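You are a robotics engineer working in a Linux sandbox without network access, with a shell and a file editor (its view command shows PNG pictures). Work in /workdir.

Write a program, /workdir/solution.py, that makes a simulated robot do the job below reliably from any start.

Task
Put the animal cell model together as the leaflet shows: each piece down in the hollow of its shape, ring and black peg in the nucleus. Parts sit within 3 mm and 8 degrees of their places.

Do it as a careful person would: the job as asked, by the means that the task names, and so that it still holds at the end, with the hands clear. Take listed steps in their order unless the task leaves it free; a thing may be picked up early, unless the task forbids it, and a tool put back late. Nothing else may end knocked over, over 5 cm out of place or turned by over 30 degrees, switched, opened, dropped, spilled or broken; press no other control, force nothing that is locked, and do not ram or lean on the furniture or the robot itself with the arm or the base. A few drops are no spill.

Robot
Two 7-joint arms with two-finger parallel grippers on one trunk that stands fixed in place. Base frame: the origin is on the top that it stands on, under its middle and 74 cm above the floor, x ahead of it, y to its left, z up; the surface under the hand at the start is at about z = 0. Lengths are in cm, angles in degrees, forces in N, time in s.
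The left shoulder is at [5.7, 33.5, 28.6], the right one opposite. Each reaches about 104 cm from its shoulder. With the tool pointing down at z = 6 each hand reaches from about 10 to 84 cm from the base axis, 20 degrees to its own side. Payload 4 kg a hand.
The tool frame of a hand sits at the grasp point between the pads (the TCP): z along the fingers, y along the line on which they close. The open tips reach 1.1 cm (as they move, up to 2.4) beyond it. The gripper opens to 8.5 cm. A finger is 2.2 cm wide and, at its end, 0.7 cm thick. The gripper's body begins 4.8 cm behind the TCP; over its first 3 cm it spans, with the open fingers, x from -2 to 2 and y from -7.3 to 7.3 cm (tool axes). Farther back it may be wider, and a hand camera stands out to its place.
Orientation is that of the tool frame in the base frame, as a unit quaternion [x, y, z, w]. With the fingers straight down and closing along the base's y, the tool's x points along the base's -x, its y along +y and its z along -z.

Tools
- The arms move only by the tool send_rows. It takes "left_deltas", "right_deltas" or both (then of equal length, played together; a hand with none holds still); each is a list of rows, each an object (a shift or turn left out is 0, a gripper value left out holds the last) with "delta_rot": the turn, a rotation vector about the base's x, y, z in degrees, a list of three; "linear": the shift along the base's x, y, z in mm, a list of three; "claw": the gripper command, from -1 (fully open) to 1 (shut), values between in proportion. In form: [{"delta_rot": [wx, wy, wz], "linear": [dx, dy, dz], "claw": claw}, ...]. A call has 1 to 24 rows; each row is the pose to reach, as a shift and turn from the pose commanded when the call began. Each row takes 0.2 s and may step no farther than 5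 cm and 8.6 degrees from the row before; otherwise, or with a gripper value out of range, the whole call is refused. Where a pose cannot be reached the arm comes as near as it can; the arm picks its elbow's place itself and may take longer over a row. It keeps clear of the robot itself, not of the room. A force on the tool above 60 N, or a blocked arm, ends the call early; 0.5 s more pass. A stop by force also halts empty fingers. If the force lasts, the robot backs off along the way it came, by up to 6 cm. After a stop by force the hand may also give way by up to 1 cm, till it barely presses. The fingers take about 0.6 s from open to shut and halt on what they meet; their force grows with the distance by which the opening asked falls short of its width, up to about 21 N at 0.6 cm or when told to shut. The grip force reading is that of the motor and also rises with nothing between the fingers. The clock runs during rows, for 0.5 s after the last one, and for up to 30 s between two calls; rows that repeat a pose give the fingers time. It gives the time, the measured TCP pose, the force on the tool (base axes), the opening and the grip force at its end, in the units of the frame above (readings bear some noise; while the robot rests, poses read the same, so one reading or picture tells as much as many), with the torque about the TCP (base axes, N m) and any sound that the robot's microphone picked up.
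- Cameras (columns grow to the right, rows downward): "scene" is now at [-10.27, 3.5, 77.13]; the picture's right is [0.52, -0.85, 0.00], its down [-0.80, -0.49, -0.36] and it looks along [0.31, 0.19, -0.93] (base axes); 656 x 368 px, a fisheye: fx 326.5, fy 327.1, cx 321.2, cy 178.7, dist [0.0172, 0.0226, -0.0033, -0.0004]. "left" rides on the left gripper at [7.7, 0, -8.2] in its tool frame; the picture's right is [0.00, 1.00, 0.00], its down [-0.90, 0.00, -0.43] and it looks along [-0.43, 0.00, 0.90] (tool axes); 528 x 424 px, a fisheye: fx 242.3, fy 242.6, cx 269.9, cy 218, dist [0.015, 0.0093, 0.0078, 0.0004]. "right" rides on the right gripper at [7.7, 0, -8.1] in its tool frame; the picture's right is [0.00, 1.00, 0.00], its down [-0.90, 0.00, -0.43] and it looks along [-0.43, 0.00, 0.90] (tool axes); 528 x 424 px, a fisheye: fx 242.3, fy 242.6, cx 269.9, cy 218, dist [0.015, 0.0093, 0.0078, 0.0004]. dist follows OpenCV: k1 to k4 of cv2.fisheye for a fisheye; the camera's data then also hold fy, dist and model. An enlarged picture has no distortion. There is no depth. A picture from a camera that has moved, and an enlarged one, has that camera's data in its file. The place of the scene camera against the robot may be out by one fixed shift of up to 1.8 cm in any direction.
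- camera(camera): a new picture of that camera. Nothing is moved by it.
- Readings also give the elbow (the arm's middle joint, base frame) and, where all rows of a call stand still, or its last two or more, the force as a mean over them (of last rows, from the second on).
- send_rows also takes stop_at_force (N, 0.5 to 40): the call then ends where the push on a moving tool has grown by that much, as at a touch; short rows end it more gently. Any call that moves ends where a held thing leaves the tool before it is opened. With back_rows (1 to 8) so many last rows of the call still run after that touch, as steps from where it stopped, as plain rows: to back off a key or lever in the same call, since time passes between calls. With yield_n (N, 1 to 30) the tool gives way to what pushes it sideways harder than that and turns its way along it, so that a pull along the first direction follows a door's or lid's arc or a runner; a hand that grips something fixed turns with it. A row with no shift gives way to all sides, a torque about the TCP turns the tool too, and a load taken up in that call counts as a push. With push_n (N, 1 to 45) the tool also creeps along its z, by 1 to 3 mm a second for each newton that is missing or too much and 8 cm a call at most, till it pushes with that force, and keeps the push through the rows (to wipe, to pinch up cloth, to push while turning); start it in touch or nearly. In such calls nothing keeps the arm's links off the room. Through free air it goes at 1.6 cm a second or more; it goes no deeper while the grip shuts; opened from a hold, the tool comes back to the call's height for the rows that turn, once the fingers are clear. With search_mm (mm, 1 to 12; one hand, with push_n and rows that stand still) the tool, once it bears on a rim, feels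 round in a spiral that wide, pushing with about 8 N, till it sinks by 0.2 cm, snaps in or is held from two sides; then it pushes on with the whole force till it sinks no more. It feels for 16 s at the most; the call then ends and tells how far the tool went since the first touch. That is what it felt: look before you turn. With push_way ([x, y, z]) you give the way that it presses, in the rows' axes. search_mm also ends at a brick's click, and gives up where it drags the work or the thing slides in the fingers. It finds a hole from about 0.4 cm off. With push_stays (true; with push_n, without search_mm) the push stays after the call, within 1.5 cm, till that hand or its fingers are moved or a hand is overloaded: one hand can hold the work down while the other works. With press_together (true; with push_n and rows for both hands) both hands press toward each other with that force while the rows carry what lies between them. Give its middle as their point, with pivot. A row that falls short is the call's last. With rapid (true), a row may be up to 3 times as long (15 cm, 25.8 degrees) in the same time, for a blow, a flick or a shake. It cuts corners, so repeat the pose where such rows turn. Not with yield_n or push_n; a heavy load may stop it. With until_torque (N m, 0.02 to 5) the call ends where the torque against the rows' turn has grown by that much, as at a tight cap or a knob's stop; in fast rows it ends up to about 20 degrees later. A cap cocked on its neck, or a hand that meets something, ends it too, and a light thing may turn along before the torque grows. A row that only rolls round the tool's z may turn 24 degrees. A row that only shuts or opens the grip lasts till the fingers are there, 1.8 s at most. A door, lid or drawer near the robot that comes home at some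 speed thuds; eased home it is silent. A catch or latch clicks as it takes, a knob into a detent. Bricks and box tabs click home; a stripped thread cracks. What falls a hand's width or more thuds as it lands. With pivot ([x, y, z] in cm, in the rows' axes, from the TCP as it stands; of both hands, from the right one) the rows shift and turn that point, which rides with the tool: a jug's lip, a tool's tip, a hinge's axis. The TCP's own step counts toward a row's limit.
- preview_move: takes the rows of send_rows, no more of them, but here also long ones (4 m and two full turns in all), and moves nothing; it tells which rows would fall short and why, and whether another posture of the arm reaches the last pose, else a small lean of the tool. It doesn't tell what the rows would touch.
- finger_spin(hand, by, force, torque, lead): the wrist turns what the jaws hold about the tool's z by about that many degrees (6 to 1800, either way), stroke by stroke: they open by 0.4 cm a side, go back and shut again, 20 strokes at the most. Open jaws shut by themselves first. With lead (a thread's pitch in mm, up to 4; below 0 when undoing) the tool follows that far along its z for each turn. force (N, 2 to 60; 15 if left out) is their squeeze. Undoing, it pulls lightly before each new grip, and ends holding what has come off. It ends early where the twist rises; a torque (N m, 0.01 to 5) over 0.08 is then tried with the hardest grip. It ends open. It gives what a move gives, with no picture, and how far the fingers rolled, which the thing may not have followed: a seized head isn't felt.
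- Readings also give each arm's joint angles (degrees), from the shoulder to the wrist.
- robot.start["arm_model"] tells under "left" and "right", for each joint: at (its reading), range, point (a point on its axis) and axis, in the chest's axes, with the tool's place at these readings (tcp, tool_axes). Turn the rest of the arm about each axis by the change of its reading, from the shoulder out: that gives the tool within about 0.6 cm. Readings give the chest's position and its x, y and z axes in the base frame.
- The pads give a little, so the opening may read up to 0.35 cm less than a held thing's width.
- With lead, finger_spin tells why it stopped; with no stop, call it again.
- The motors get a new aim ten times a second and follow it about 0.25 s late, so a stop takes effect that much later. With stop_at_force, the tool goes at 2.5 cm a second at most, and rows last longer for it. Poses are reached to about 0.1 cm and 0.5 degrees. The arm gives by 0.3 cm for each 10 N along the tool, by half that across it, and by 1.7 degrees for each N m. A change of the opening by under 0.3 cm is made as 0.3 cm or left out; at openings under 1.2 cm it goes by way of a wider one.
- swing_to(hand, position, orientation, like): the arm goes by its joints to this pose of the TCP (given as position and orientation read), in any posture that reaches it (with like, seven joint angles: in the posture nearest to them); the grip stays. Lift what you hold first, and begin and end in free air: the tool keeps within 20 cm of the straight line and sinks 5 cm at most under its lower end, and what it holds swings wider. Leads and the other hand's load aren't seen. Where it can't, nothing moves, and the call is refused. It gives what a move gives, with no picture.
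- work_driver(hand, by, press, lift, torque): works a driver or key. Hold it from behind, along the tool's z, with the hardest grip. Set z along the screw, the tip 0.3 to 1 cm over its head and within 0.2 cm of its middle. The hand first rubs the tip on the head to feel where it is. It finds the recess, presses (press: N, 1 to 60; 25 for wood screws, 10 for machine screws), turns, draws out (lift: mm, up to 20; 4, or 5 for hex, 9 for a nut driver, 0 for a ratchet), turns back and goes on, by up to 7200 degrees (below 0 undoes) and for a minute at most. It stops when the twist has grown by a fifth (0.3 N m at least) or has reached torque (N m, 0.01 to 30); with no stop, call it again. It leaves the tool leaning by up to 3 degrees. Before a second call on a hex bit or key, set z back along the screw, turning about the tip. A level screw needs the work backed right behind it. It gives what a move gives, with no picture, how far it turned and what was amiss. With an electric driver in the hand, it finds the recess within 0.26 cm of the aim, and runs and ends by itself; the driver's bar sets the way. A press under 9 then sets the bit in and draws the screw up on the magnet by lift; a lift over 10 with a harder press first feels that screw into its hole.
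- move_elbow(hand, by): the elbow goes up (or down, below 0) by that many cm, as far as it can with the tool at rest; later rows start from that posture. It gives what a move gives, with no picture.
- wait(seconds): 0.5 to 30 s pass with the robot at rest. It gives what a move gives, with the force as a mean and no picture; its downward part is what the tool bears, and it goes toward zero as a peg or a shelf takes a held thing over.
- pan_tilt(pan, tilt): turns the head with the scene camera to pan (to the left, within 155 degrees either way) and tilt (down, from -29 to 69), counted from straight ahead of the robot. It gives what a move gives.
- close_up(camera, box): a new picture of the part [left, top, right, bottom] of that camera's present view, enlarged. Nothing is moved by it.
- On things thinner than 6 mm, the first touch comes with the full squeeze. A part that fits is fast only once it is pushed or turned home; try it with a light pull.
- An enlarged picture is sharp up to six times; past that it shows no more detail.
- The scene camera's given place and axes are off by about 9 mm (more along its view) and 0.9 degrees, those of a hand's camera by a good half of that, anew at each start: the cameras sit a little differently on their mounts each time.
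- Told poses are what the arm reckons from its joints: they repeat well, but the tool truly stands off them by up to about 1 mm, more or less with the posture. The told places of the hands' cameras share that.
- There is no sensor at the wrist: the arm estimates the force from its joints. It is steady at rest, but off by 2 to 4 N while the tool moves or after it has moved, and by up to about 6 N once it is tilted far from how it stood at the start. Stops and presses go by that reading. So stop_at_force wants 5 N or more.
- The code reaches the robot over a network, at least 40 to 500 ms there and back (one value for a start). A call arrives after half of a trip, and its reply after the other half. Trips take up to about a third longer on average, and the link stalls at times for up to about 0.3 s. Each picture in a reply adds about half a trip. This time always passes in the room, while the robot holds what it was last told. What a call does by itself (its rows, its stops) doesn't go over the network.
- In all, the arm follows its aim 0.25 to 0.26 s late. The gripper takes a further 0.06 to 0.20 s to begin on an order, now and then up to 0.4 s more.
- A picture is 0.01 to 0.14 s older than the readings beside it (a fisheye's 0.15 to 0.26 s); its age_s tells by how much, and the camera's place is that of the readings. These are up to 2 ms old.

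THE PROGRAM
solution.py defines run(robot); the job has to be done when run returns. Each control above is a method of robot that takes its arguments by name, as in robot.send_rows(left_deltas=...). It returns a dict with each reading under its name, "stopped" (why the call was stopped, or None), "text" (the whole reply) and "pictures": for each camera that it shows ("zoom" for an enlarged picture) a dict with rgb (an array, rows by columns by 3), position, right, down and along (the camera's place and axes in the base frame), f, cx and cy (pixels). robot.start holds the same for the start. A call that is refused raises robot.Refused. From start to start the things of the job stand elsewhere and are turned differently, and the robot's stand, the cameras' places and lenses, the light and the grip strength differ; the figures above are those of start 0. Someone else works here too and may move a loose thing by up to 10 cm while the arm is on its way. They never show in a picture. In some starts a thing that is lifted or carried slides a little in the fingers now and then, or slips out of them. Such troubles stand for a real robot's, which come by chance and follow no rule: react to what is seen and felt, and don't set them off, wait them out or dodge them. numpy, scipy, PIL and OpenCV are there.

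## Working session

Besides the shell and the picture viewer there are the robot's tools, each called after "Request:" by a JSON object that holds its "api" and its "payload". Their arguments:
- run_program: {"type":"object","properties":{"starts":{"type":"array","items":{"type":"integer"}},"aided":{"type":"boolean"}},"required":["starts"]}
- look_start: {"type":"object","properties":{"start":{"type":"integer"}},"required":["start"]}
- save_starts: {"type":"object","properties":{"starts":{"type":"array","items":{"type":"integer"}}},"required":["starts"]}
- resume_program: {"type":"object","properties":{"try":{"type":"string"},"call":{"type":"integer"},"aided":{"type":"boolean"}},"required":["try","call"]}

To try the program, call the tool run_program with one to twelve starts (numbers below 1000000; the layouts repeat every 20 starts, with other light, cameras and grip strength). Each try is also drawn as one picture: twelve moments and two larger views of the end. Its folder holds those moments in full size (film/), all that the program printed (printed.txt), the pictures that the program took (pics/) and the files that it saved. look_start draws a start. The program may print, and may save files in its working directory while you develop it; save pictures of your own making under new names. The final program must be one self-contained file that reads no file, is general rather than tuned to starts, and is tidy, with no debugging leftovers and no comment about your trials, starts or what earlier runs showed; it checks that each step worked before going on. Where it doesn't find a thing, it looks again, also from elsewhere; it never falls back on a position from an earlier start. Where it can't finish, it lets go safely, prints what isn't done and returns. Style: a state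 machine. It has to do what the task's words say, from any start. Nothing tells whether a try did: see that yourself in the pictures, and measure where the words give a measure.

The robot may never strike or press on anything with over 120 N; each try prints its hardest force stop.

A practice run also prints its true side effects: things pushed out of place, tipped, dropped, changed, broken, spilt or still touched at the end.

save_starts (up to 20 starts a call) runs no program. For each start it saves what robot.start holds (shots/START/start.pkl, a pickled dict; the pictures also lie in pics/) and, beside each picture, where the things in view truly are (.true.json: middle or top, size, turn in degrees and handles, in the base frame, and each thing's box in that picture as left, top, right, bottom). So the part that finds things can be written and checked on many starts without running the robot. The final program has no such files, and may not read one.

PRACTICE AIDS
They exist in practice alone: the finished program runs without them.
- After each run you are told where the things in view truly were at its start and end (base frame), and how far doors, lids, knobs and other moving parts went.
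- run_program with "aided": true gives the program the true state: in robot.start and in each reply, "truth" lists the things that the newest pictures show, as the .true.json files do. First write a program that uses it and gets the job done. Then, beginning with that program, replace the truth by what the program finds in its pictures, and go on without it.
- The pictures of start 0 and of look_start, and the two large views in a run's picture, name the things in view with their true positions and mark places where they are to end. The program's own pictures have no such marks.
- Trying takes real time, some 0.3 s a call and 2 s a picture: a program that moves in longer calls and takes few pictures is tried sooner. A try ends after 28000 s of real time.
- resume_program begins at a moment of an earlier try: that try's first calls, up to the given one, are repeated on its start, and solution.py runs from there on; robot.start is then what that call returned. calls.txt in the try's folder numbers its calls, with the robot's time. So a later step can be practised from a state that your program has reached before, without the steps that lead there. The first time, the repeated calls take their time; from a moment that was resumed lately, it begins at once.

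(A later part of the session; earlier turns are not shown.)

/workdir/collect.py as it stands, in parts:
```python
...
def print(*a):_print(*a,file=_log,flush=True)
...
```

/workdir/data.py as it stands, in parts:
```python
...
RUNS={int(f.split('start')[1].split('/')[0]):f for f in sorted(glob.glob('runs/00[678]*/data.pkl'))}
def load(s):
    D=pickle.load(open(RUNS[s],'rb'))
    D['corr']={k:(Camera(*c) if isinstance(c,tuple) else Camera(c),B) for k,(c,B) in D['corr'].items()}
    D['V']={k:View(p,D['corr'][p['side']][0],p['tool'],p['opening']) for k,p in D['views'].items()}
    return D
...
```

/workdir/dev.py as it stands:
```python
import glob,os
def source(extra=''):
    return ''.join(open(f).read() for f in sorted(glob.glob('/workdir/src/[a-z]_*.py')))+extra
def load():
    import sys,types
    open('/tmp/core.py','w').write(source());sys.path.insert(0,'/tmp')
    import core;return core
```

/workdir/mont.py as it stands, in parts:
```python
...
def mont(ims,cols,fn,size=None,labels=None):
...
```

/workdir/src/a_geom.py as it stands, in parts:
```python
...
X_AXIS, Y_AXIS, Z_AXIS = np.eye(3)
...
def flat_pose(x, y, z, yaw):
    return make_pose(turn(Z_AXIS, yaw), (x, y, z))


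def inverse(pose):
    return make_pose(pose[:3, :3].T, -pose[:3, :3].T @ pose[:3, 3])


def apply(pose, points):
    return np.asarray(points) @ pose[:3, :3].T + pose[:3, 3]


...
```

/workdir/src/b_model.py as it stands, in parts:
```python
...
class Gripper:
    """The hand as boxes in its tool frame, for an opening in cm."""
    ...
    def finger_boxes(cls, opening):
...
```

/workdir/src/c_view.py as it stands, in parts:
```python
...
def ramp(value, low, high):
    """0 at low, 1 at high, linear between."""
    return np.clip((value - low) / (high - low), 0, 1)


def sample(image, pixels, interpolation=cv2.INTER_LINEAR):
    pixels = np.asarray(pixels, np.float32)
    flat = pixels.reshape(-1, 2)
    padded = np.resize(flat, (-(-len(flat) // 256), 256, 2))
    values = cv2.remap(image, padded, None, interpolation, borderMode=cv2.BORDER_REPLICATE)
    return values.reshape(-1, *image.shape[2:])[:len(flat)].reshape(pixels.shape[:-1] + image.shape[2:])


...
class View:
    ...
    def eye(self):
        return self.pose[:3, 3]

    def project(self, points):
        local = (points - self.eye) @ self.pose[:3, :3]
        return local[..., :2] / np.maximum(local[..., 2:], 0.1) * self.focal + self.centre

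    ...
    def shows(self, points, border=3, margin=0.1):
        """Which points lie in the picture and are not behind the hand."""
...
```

```bash
cd /workdir && cat mont.py t_fit.py; head -c 3500 tab.txt; ls v | tail -20; ls runs; ls runs/008_start51 | head
```

```text
import numpy as np,cv2
from PIL import Image
def mont(ims,cols,fn,size=None,labels=None):
    out=[]
    for i,im in enumerate(ims):
        im=np.ascontiguousarray(im)
        if im.ndim==2: im=np.dstack([im]*3)
        if size: im=cv2.resize(im,size,interpolation=cv2.INTER_AREA)
        else: im=im.copy()
        if labels: cv2.putText(im,str(labels[i]),(3,14),0,.45,(255,255,0),1)
        out.append(im)
    while len(out)%cols: out.append(out[0]*0)
    Image.fromarray(np.vstack([np.hstack(out[i:i+cols]) for i in range(0,len(out),cols)])).save(fn)
from data import *
import sys
from multiprocessing import Pool
def draw(v,k,T,half=3.6):
    im=v.rgb.copy();idx,sil=k.solid.edges_from(apply(inverse(T),v.eye))
    for p,q in zip(v.project(apply(T,k.solid.points[idx])),sil): cv2.circle(im,tuple((p*16).astype(int)),14,(0,255,0) if q else (255,255,0),-1,cv2.LINE_AA,4)
    r=int(v.scale(T[:3,3])*max(half,k.solid.radius+.5));u=tuple(v.project(T[:3,3]));return [cv2.getRectSubPix(im,(2*r,2*r),u),cv2.getRectSubPix((v.likeness(k)*255).astype(np.uint8),(2*r,2*r),u)]
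def one(s):
    D=load(s);out=[]
    for name,t,vs,side in pairs(D):
        k=KINDS[t['name']];T0=true_pose(t);t0=time.time();bl=[]
        for v in vs[:2]:
            b=[b for b in blobs_in(v,k,np.zeros(v.size[::-1],np.uint8)) if np.linalg.norm(v.on_level(b.middle,t['centre'][2])[:2]-t['centre'][:2])<2]
            bl+=b[:1]
        if len(bl)<2: out.append((k.name,0,True,f'{s} {name} {k.name} NOBLOB',draw(vs[0],k,T0)+draw(vs[1],k,T0)));continue
        f=fit_piece(bl,[(BODY,D['corr'][side][1])]);e=f.pose[:3,3]-T0[:3,3];ang=turn_between(k,f.pose,T0) if not t['tilt'] else lean_of(f.pose)-t['tilt']
        bad=np.linalg.norm(e)>.4 and not t['tilt'] or abs(ang)>3.5 or f.quality<.6
        out.append((k.name,f.quality,bad or t['tilt']>40,f"{s} {name} {k.name[:6]} q{f.quality:.2f} e{e.round(2)} a{ang:.1f} tilt {t['tilt']} t{time.time()-t0:.1f} {[shows_top([v],k,f.pose) for v in vs] if k.marked else ''}",draw(vs[0],k,f.pose)+draw(vs[1],k,f.pose),e if not t['tilt'] else None,ang))
    return out
if __name__=='__main__':
    R=sum(Pool(2).map(one,list(RUNS)),[]);ims=[];lab=[]
    for r in R:
        if r[2]:print(r[3]);ims+=r[4];lab+=[r[3][:14]]*4
    for k in LEAFLET_ORDER:print(k.name,np.sort([r[1] for r in R if r[0]==k.name]).round(2)[[0,1,4,-1]])
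    E=np.array([r[5] for r in R if len(r)>5 and r[5] is not None]);print(np.median(E,0),E.std(0),np.median([abs(r[6]) for r in R if len(r)>5]))
    mont(ims[:72],12,'v/a.png',(160,160),lab)
== start 0 16
  cell model body      [25.6, 6.4, 1.7]     [30.0, 21.6, 3.3]  yaw  -168 tilt   0 z [0.0, 3.3] 
  chromatin ring       [19.7, 27.1, 1.4]    [4.0, 4.0, 1.9]    yaw   145 tilt  14 z [-0.2, 3.0] 
  golgi body           [43.9, -29.5, 1.9]   [5.8, 3.3, 2.6]    yaw  -120 tilt   0 z [0.6, 3.2] 
  model centrosome     [41.7, -38.5, 1.3]   [3.0, 2.6, 2.6]    yaw    41 tilt  90 z [0.0, 2.6] 
  model lysosome       [30.5, -23.5, 1.9]   [2.1, 2.1, 2.6]    yaw   -90 tilt   0 z [0.6, 3.2] 
  model lysosome       [41.6, 38.6, 1.9]    [2.1, 2.1, 2.6]    yaw   100 tilt   0 z [0.6, 3.2] 
  model mitochondrion  [22.2, -21.4, 1.9]   [4.5, 2.1, 2.6]    yaw   -16 tilt   0 z [0.6, 3.2] 
  model mitochondrion  [26.1, 31.3, 1.9]    [4.5, 2.1, 2.6]    yaw   -89 tilt   0 z [0.6, 3.2] 
  model mitochondrion  [46.2, -15.6, 1.9]   [4.5, 2.1, 2.6]    yaw   -78 tilt   0 z [0.6, 3.2] 
  model nucleolus      [48.3, 31.9, 2.2]    [1.6, 1.6, 3.2]    yaw     0 tilt   0 z [0.6, 3.8] 
  model nucleus        [29.7, 44.6, 1.8]    [5.6, 5.6, 2.4]    yaw   115 tilt   0 z [0.6, 3.0] 
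  model peroxisome     [50.8, -30.5, 1.3]   [2.5, 2.2, 2.6]    yaw     9 tilt   0 z [0.0, 2.6] 
  model vacuole        [20.2, 49.7, 1.6]    [3.8, 2.5, 2.6]    yaw   118 tilt  16 z [-0.2, 3.4] 
  parts board          [35.0, -23.5, 0.3]   [24.0, 29.0, 0.6]  yaw   -90 tilt   0 z [0.0, 0.6] 
  rough reticulum      [41.4, 46.4, 1.9]    [11.4, 4.6, 2.6]   yaw   -28 tilt   0 z [0.6, 3.2] 
  smooth reticulum     [35.2, -27.6, 1.9]   [5.1, 3.9, 2.6]    yaw    87 tilt   0 z [0.6, 3.2] 
== start 1 16
  cell model body      [28.7, 7.5, 1.7]     [30.0, 21.6, 3.3]  yaw    27 tilt   0 z [0.0, 3.3] 
  chromatin ring       [23.1, 32.7, 1.6]    [4.0, 4.0, 1.9]    yaw    46 tilt   0 z [0.6, 2.5] 
  golgi body           [43.4, -33.4, 1.9]   [5.8, 3.3, 2.6]    yaw  -123 tilt   0 z [0.6, 3.2] 
  leaflet              [62.5, 7.0, 13.3]    [42.0, 19.3, 26.5] yaw   -90 tilt   0 z [0.0, 26.5] 
  model centrosome     [22.1, -31.0, 1.9]   [3.0, 2.6, 2.6]    yaw  -114 tilt   0 z [0.6, 3.2] 
  model lysosome       [23.0, 43.8, 1.9]    [2.1, 2.1, 2.6]    yaw   123 tilt   0 z [0.6, 3.2] 
  model lysosome       [50.6, -33.5, 1.3]   [2.1, 2.1, 2.6]    yaw   -44 tilt   0 z [0.0, 2.6] 
  model mitochondrion  [18.2, -13.8, 1.1]   [4.5, 2.1, 2.6]    yaw   -71 tilt  90 z [0.0, 2.1] 
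  model mitochondrion  [43.2, 38.6, 1.9]    [4.5, 2.1, 2.6]    yaw   155 tilt   0 z [0.6, 3.2] 
  model mitochondrion  [45.2, -23.5, 1.9]   [4.5, 2.1, 2.6]    yaw   -33 tilt   0 z [0.6, 3.2] 
  model nucleolus      [29.8, 33.3, 2.2]    [1.6, 1.6, 3.2]    yaw   -71 tilt   0 z [0.6, 3.8] 
  model nucleus        [36.0, 45.9, 1.8]    [5.6, 5.6, 2.4]    yaw     4 tilt   0 z [0.6, 3.0] 
  model peroxisome     [31.0, -33.1, 1.9]   [2.5, 2.2, 2.6]    yaw  -178 tilt   0 z [0.6, 3.2] 
  model vacuole        [21.9, 49.4, 1.9]    [3.8, 2.5, 2.6]    yaw   154 tilt   0 z [0.6, 3.2] 
  rough reticulum      [47.8, 49.2, 1.9]    [11.4, 4.6, 2.6]   yaw   -33 tilt   0 z [0.6, 3.2] 
  smooth reticulum     [33.9, -25.7, 1.9]   [5.1, 3.9, 2.6]    yaw   132 tilt   0 z [0.6, 3.2] 
== start 2 16
  cell model body      [35.0, 7.0, 1.7]     [30.0, 21.6, 3.3]  yaw   -90 tilt   0 z [0.0, 3.3] 
  chromatin ring       [36.9, 31.4, 1.6]    [4.0, 4.0, 1.9]    yaw  -155 tilt   0 z [0.6, 2.5] 
  golgi body           [45.4, -33.2, 1.9]   [5.8, 3.3, 2.6]    yaw    51 tilt   0 z [0.6, 3.2] 
  model centrosome     [21.2, -13.6, 1.9]   [3.0, 2.6, 2.6]    yaw    65 tilt   0 z [0.6, 3.2] a.png
leaf.png
p1.png
p2.png
sc0.png
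sc12.png
sc18.png
sc6.png
tiles.png
002_start1
003_start0
004_start1
005_start1
006_start5
007_start13
007_start16
008_start15
008_start20
008_start26
008_start29
008_start38
008_start51
calls.txt
data.pkl
film
film.png
log.txt
pics
printed.txt
solution.py
```

View /workdir/start0/pics/000_scene.png

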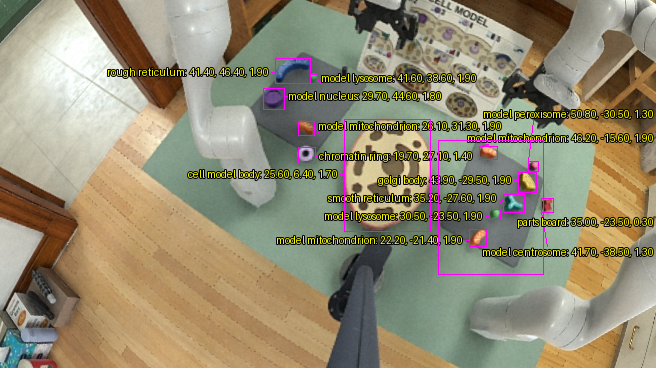

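```bash
cd /workdir && cat > t_ov.py <<'E'
from data import *
ims=[];lab=[]
for s in (5,15,20,26,38,51):
    D=load(s)
    for k in ('first','leaflet'):
        ims.append(D['V'][k].rgb);lab.append(f'{s} {k}')
    print(s,[ (t['centre'],t['yaw'],t['size']) for t in D['truth'] if t['name']=='leaflet'],D['V']['leaflet'].rgb.shape,D['V']['leaflet'].eye.round(1))
mont(ims,4,'v/a.png',(380,380),lab)
E
python3 t_ov.py
```

```text
5 [([62.5, 3.5, 13.3], -90.0, [42.0, 19.3, 26.5])] (528, 528, 3) [37.6  5.9 51.2]
15 [([57.5, 2.0, 13.3], -90.0, [42.0, 19.3, 26.5])] (528, 528, 3) [42.4  4.9 51. ]
20 [([61.8, 8.8, 13.3], -90.0, [42.0, 19.3, 26.5])] (528, 528, 3) [42.2  4.9 51. ]
26 [([62.5, 7.0, 13.3], -90.0, [42.0, 19.3, 26.5])] (528, 528, 3) [41.8  4.9 50.7]
38 [([56.8, 8.2, 13.3], -89.0, [42.0, 19.3, 26.5])] (528, 528, 3) [42.6  5.6 50.1]
51 [([57.5, 12.0, 13.3], -90.0, [42.0, 19.3, 26.5])] (528, 528, 3) [41.8  4.8 50.5]
```

View /workdir/v/a.png

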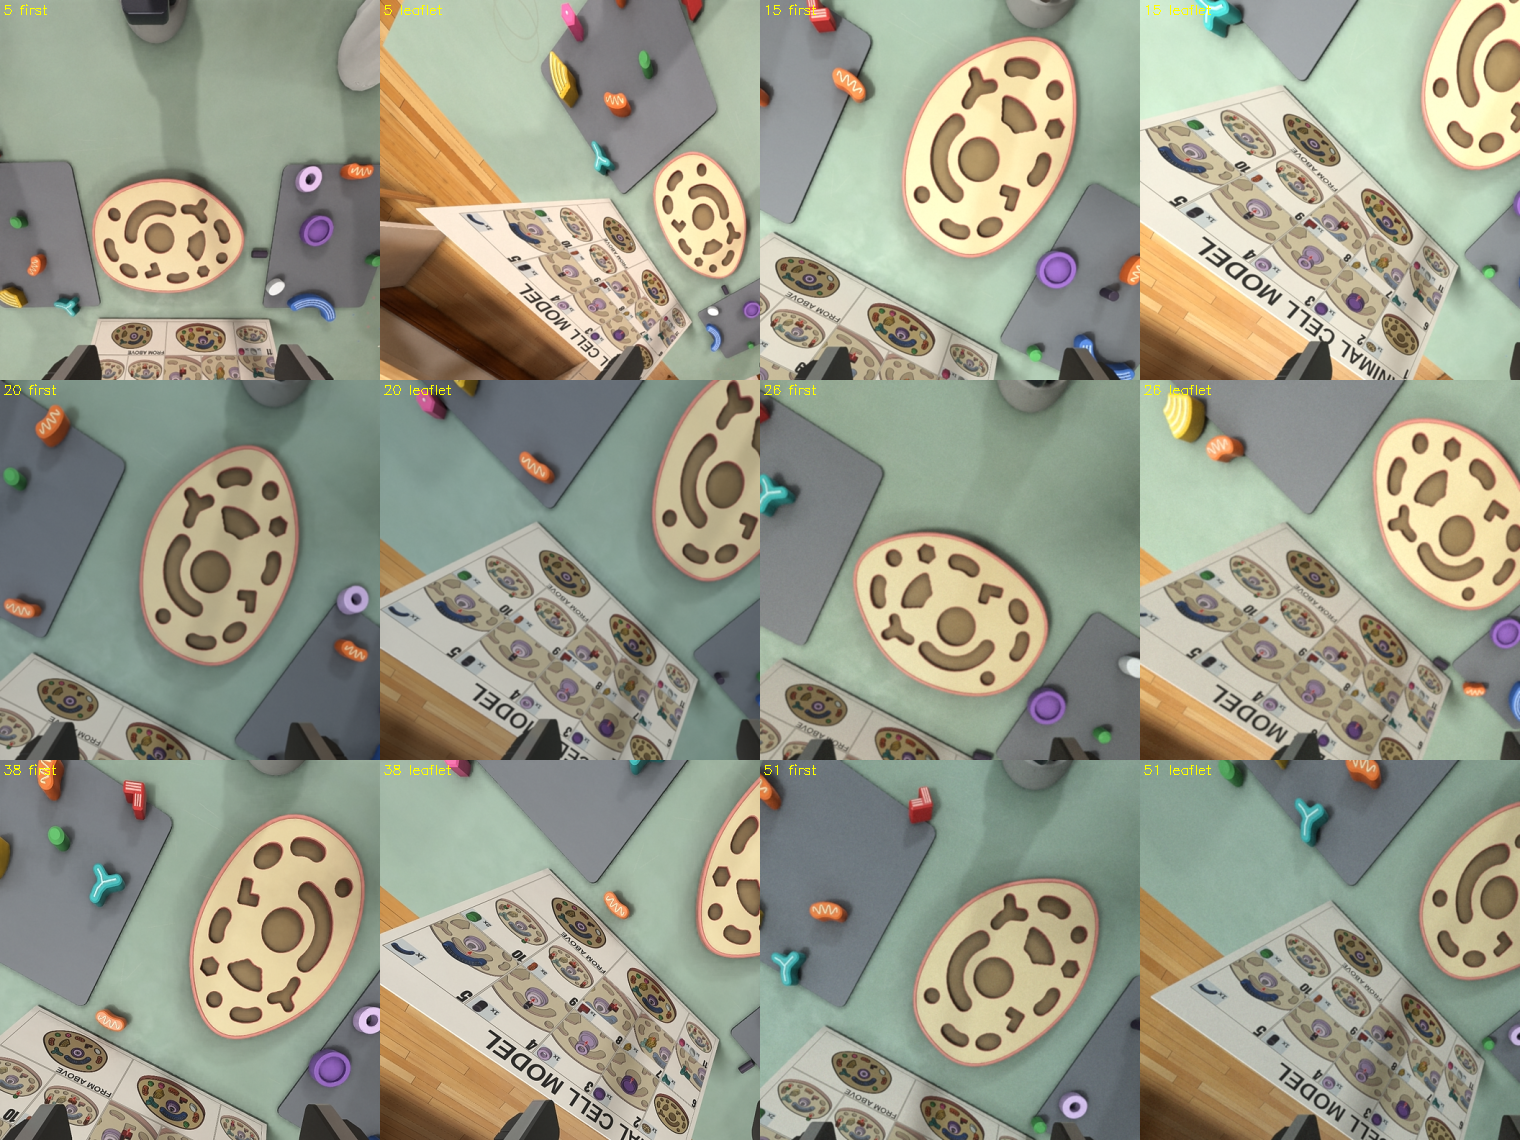

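```bash
cd /workdir && cat > t_leaf.py <<'E'
from data import *
from scipy.optimize import minimize
def paper(v):
    h,s,val=v.hsv
    table=np.median(val[v.greenness>0.08])
    return (ramp(v.greenness,.08,.04)*ramp(s,.32,.22)*ramp(val/table,.78,.95)).astype(np.float32)
def border(W,H,R,z0,inset):
    L=np.hypot(H-z0,R);up=np.array([R,0,H-z0])/L
    a=np.linspace(-W/2+1,W/2-1,40);b=np.linspace(1,L-1,25)
    uv=np.vstack([np.c_[a,0*a+inset],np.c_[0*b+W/2-inset,b],np.c_[0*b-W/2+inset,b],np.c_[a,0*a+L-inset][::2]])
    return uv[:,:1]*Y_AXIS+uv[:,1:]*up+(0,0,z0)
ims=[]
for s in (5,15,20,26,38,51):
    D=load(s);t=[t for t in D['truth'] if t['name']=='leaflet'][0]
    vs=[D['V'][k] for k in('first','leaflet')];ms=[paper(v) for v in vs]
    def cost(x):
        T=flat_pose(x[0],x[1],0,x[2]);c=0
        for v,m in zip(vs,ms):
            for d in (.2,.5):
                i,o=(apply(T,border(42,x[3],x[4],0.1,e)) for e in(d,-d));ok=v.shows(i)&v.shows(o)
                c-=((sample(m,v.project(i))-sample(m,v.project(o)))*ok).sum()
        return c
    x0=np.array([t['centre'][0]-9.65,t['centre'][1],0,26.5,13.4])
    r=minimize(cost,x0,method='Nelder-Mead',options=dict(initial_simplex=np.vstack([x0,x0+np.eye(5)*.7])));print(s,(r.x-x0*(1,1,0,0,0)).round(2),round(r.fun),t['yaw'])
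    v=vs[1];im=v.rgb.copy();x=r.x
    for p in v.project(apply(flat_pose(x[0],x[1],0,x[2]),border(42,x[3],x[4],.1,0))):cv2.circle(im,tuple(p.astype(int)),2,(255,0,0),-1)
    ims+=[im,(ms[1]*255).astype(np.uint8)]
mont(ims,6,'v/a.png',(260,260))
E
python3 t_leaf.py
```

```text
5 [ 2.200e-01  2.000e-02 -6.400e-01  2.686e+01  1.477e+01] -248 -90.0
15 [ 0.21  0.08 -0.16 25.53 13.94] -215 -90.0
20 [ 1.100e-01 -1.000e-02  6.600e-01  2.569e+01  1.356e+01] -216 -90.0
26 [ 0.42  0.07 -0.2  24.85 13.15] -197 -90.0
38 [ 0.1  -0.25  1.09 25.74 14.05] -238 -89.0
51 [ 4.000e-02 -1.000e-02  5.000e-02  2.564e+01  1.400e+01] -230 -90.0
```

View /workdir/v/a.png

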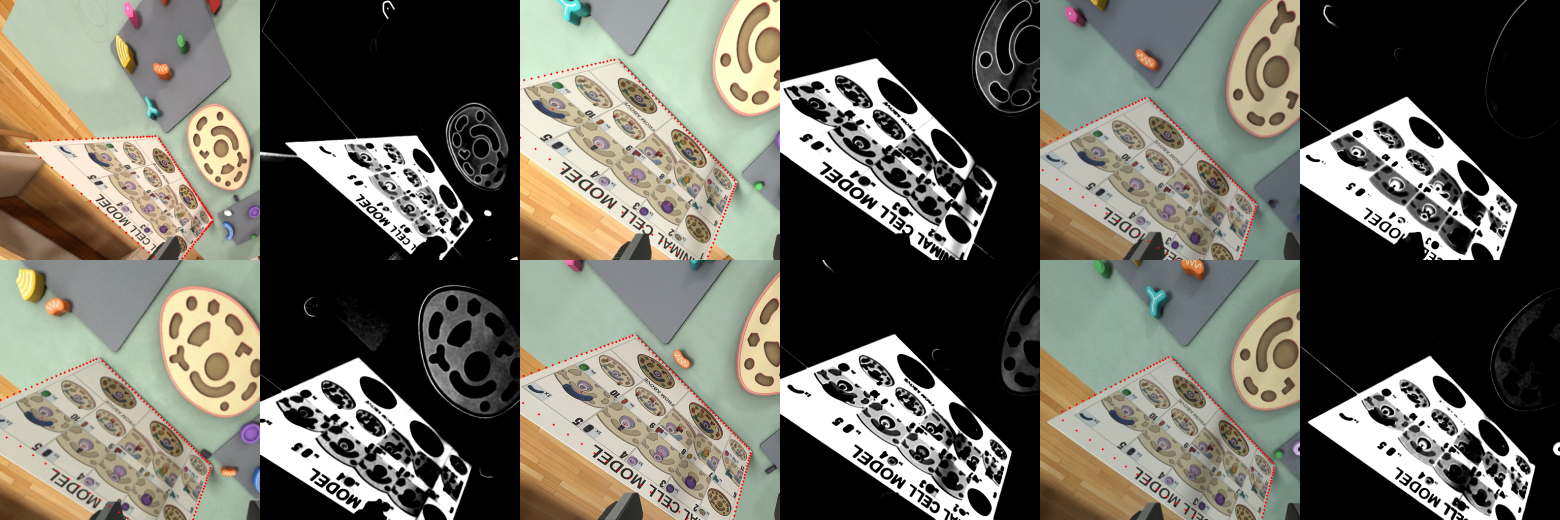

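```bash
cd /workdir && cat > t_g.py <<'E'
from data import *
for s in RUNS:
    D=load(s)
    if 'g3' in D['views']:
        ims=[]
        for k in ('g3','g2','g6'):
            v=D['V'][k];p=D['views'][k];T=p['other'];op=p['other_opening']
            # rectify onto the plane x_tool=0
            g=np.dstack(np.meshgrid(np.arange(-5,5,.02),np.arange(-5,3,.02)))
            P=np.dstack([0*g[...,0],g[...,0],g[...,1]]) if k!='g6' else np.dstack([g[...,0],0*g[...,0]-0,g[...,1]])
            im=cv2.remap(v.rgb,v.project(apply(T,P)).astype(np.float32),None,cv2.INTER_CUBIC)
            im=(255*(im/255.)**.6).astype(np.uint8)
            for lo,hi in Gripper.finger_boxes(op):
                j=1 if k!='g6' else 0
                cv2.rectangle(im,(int((lo[j]+5)/.02),int((lo[2]+5)/.02)),(int((hi[j]+5)/.02),int((hi[2]+5)/.02)),(255,0,0),1)
            ims.append(im);print(s,k,op,apply(inverse(T),v.eye).round(1))
        mont(ims,3,'v/a.png');break
E
python3 t_g.py
```

```text
13 g3 3.05 [37.4  0.6 -7.1]
13 g2 3.05 [37.4  0.6 -7.1]
13 g6 8.5 [-0.4 37.4 -7.1]
```

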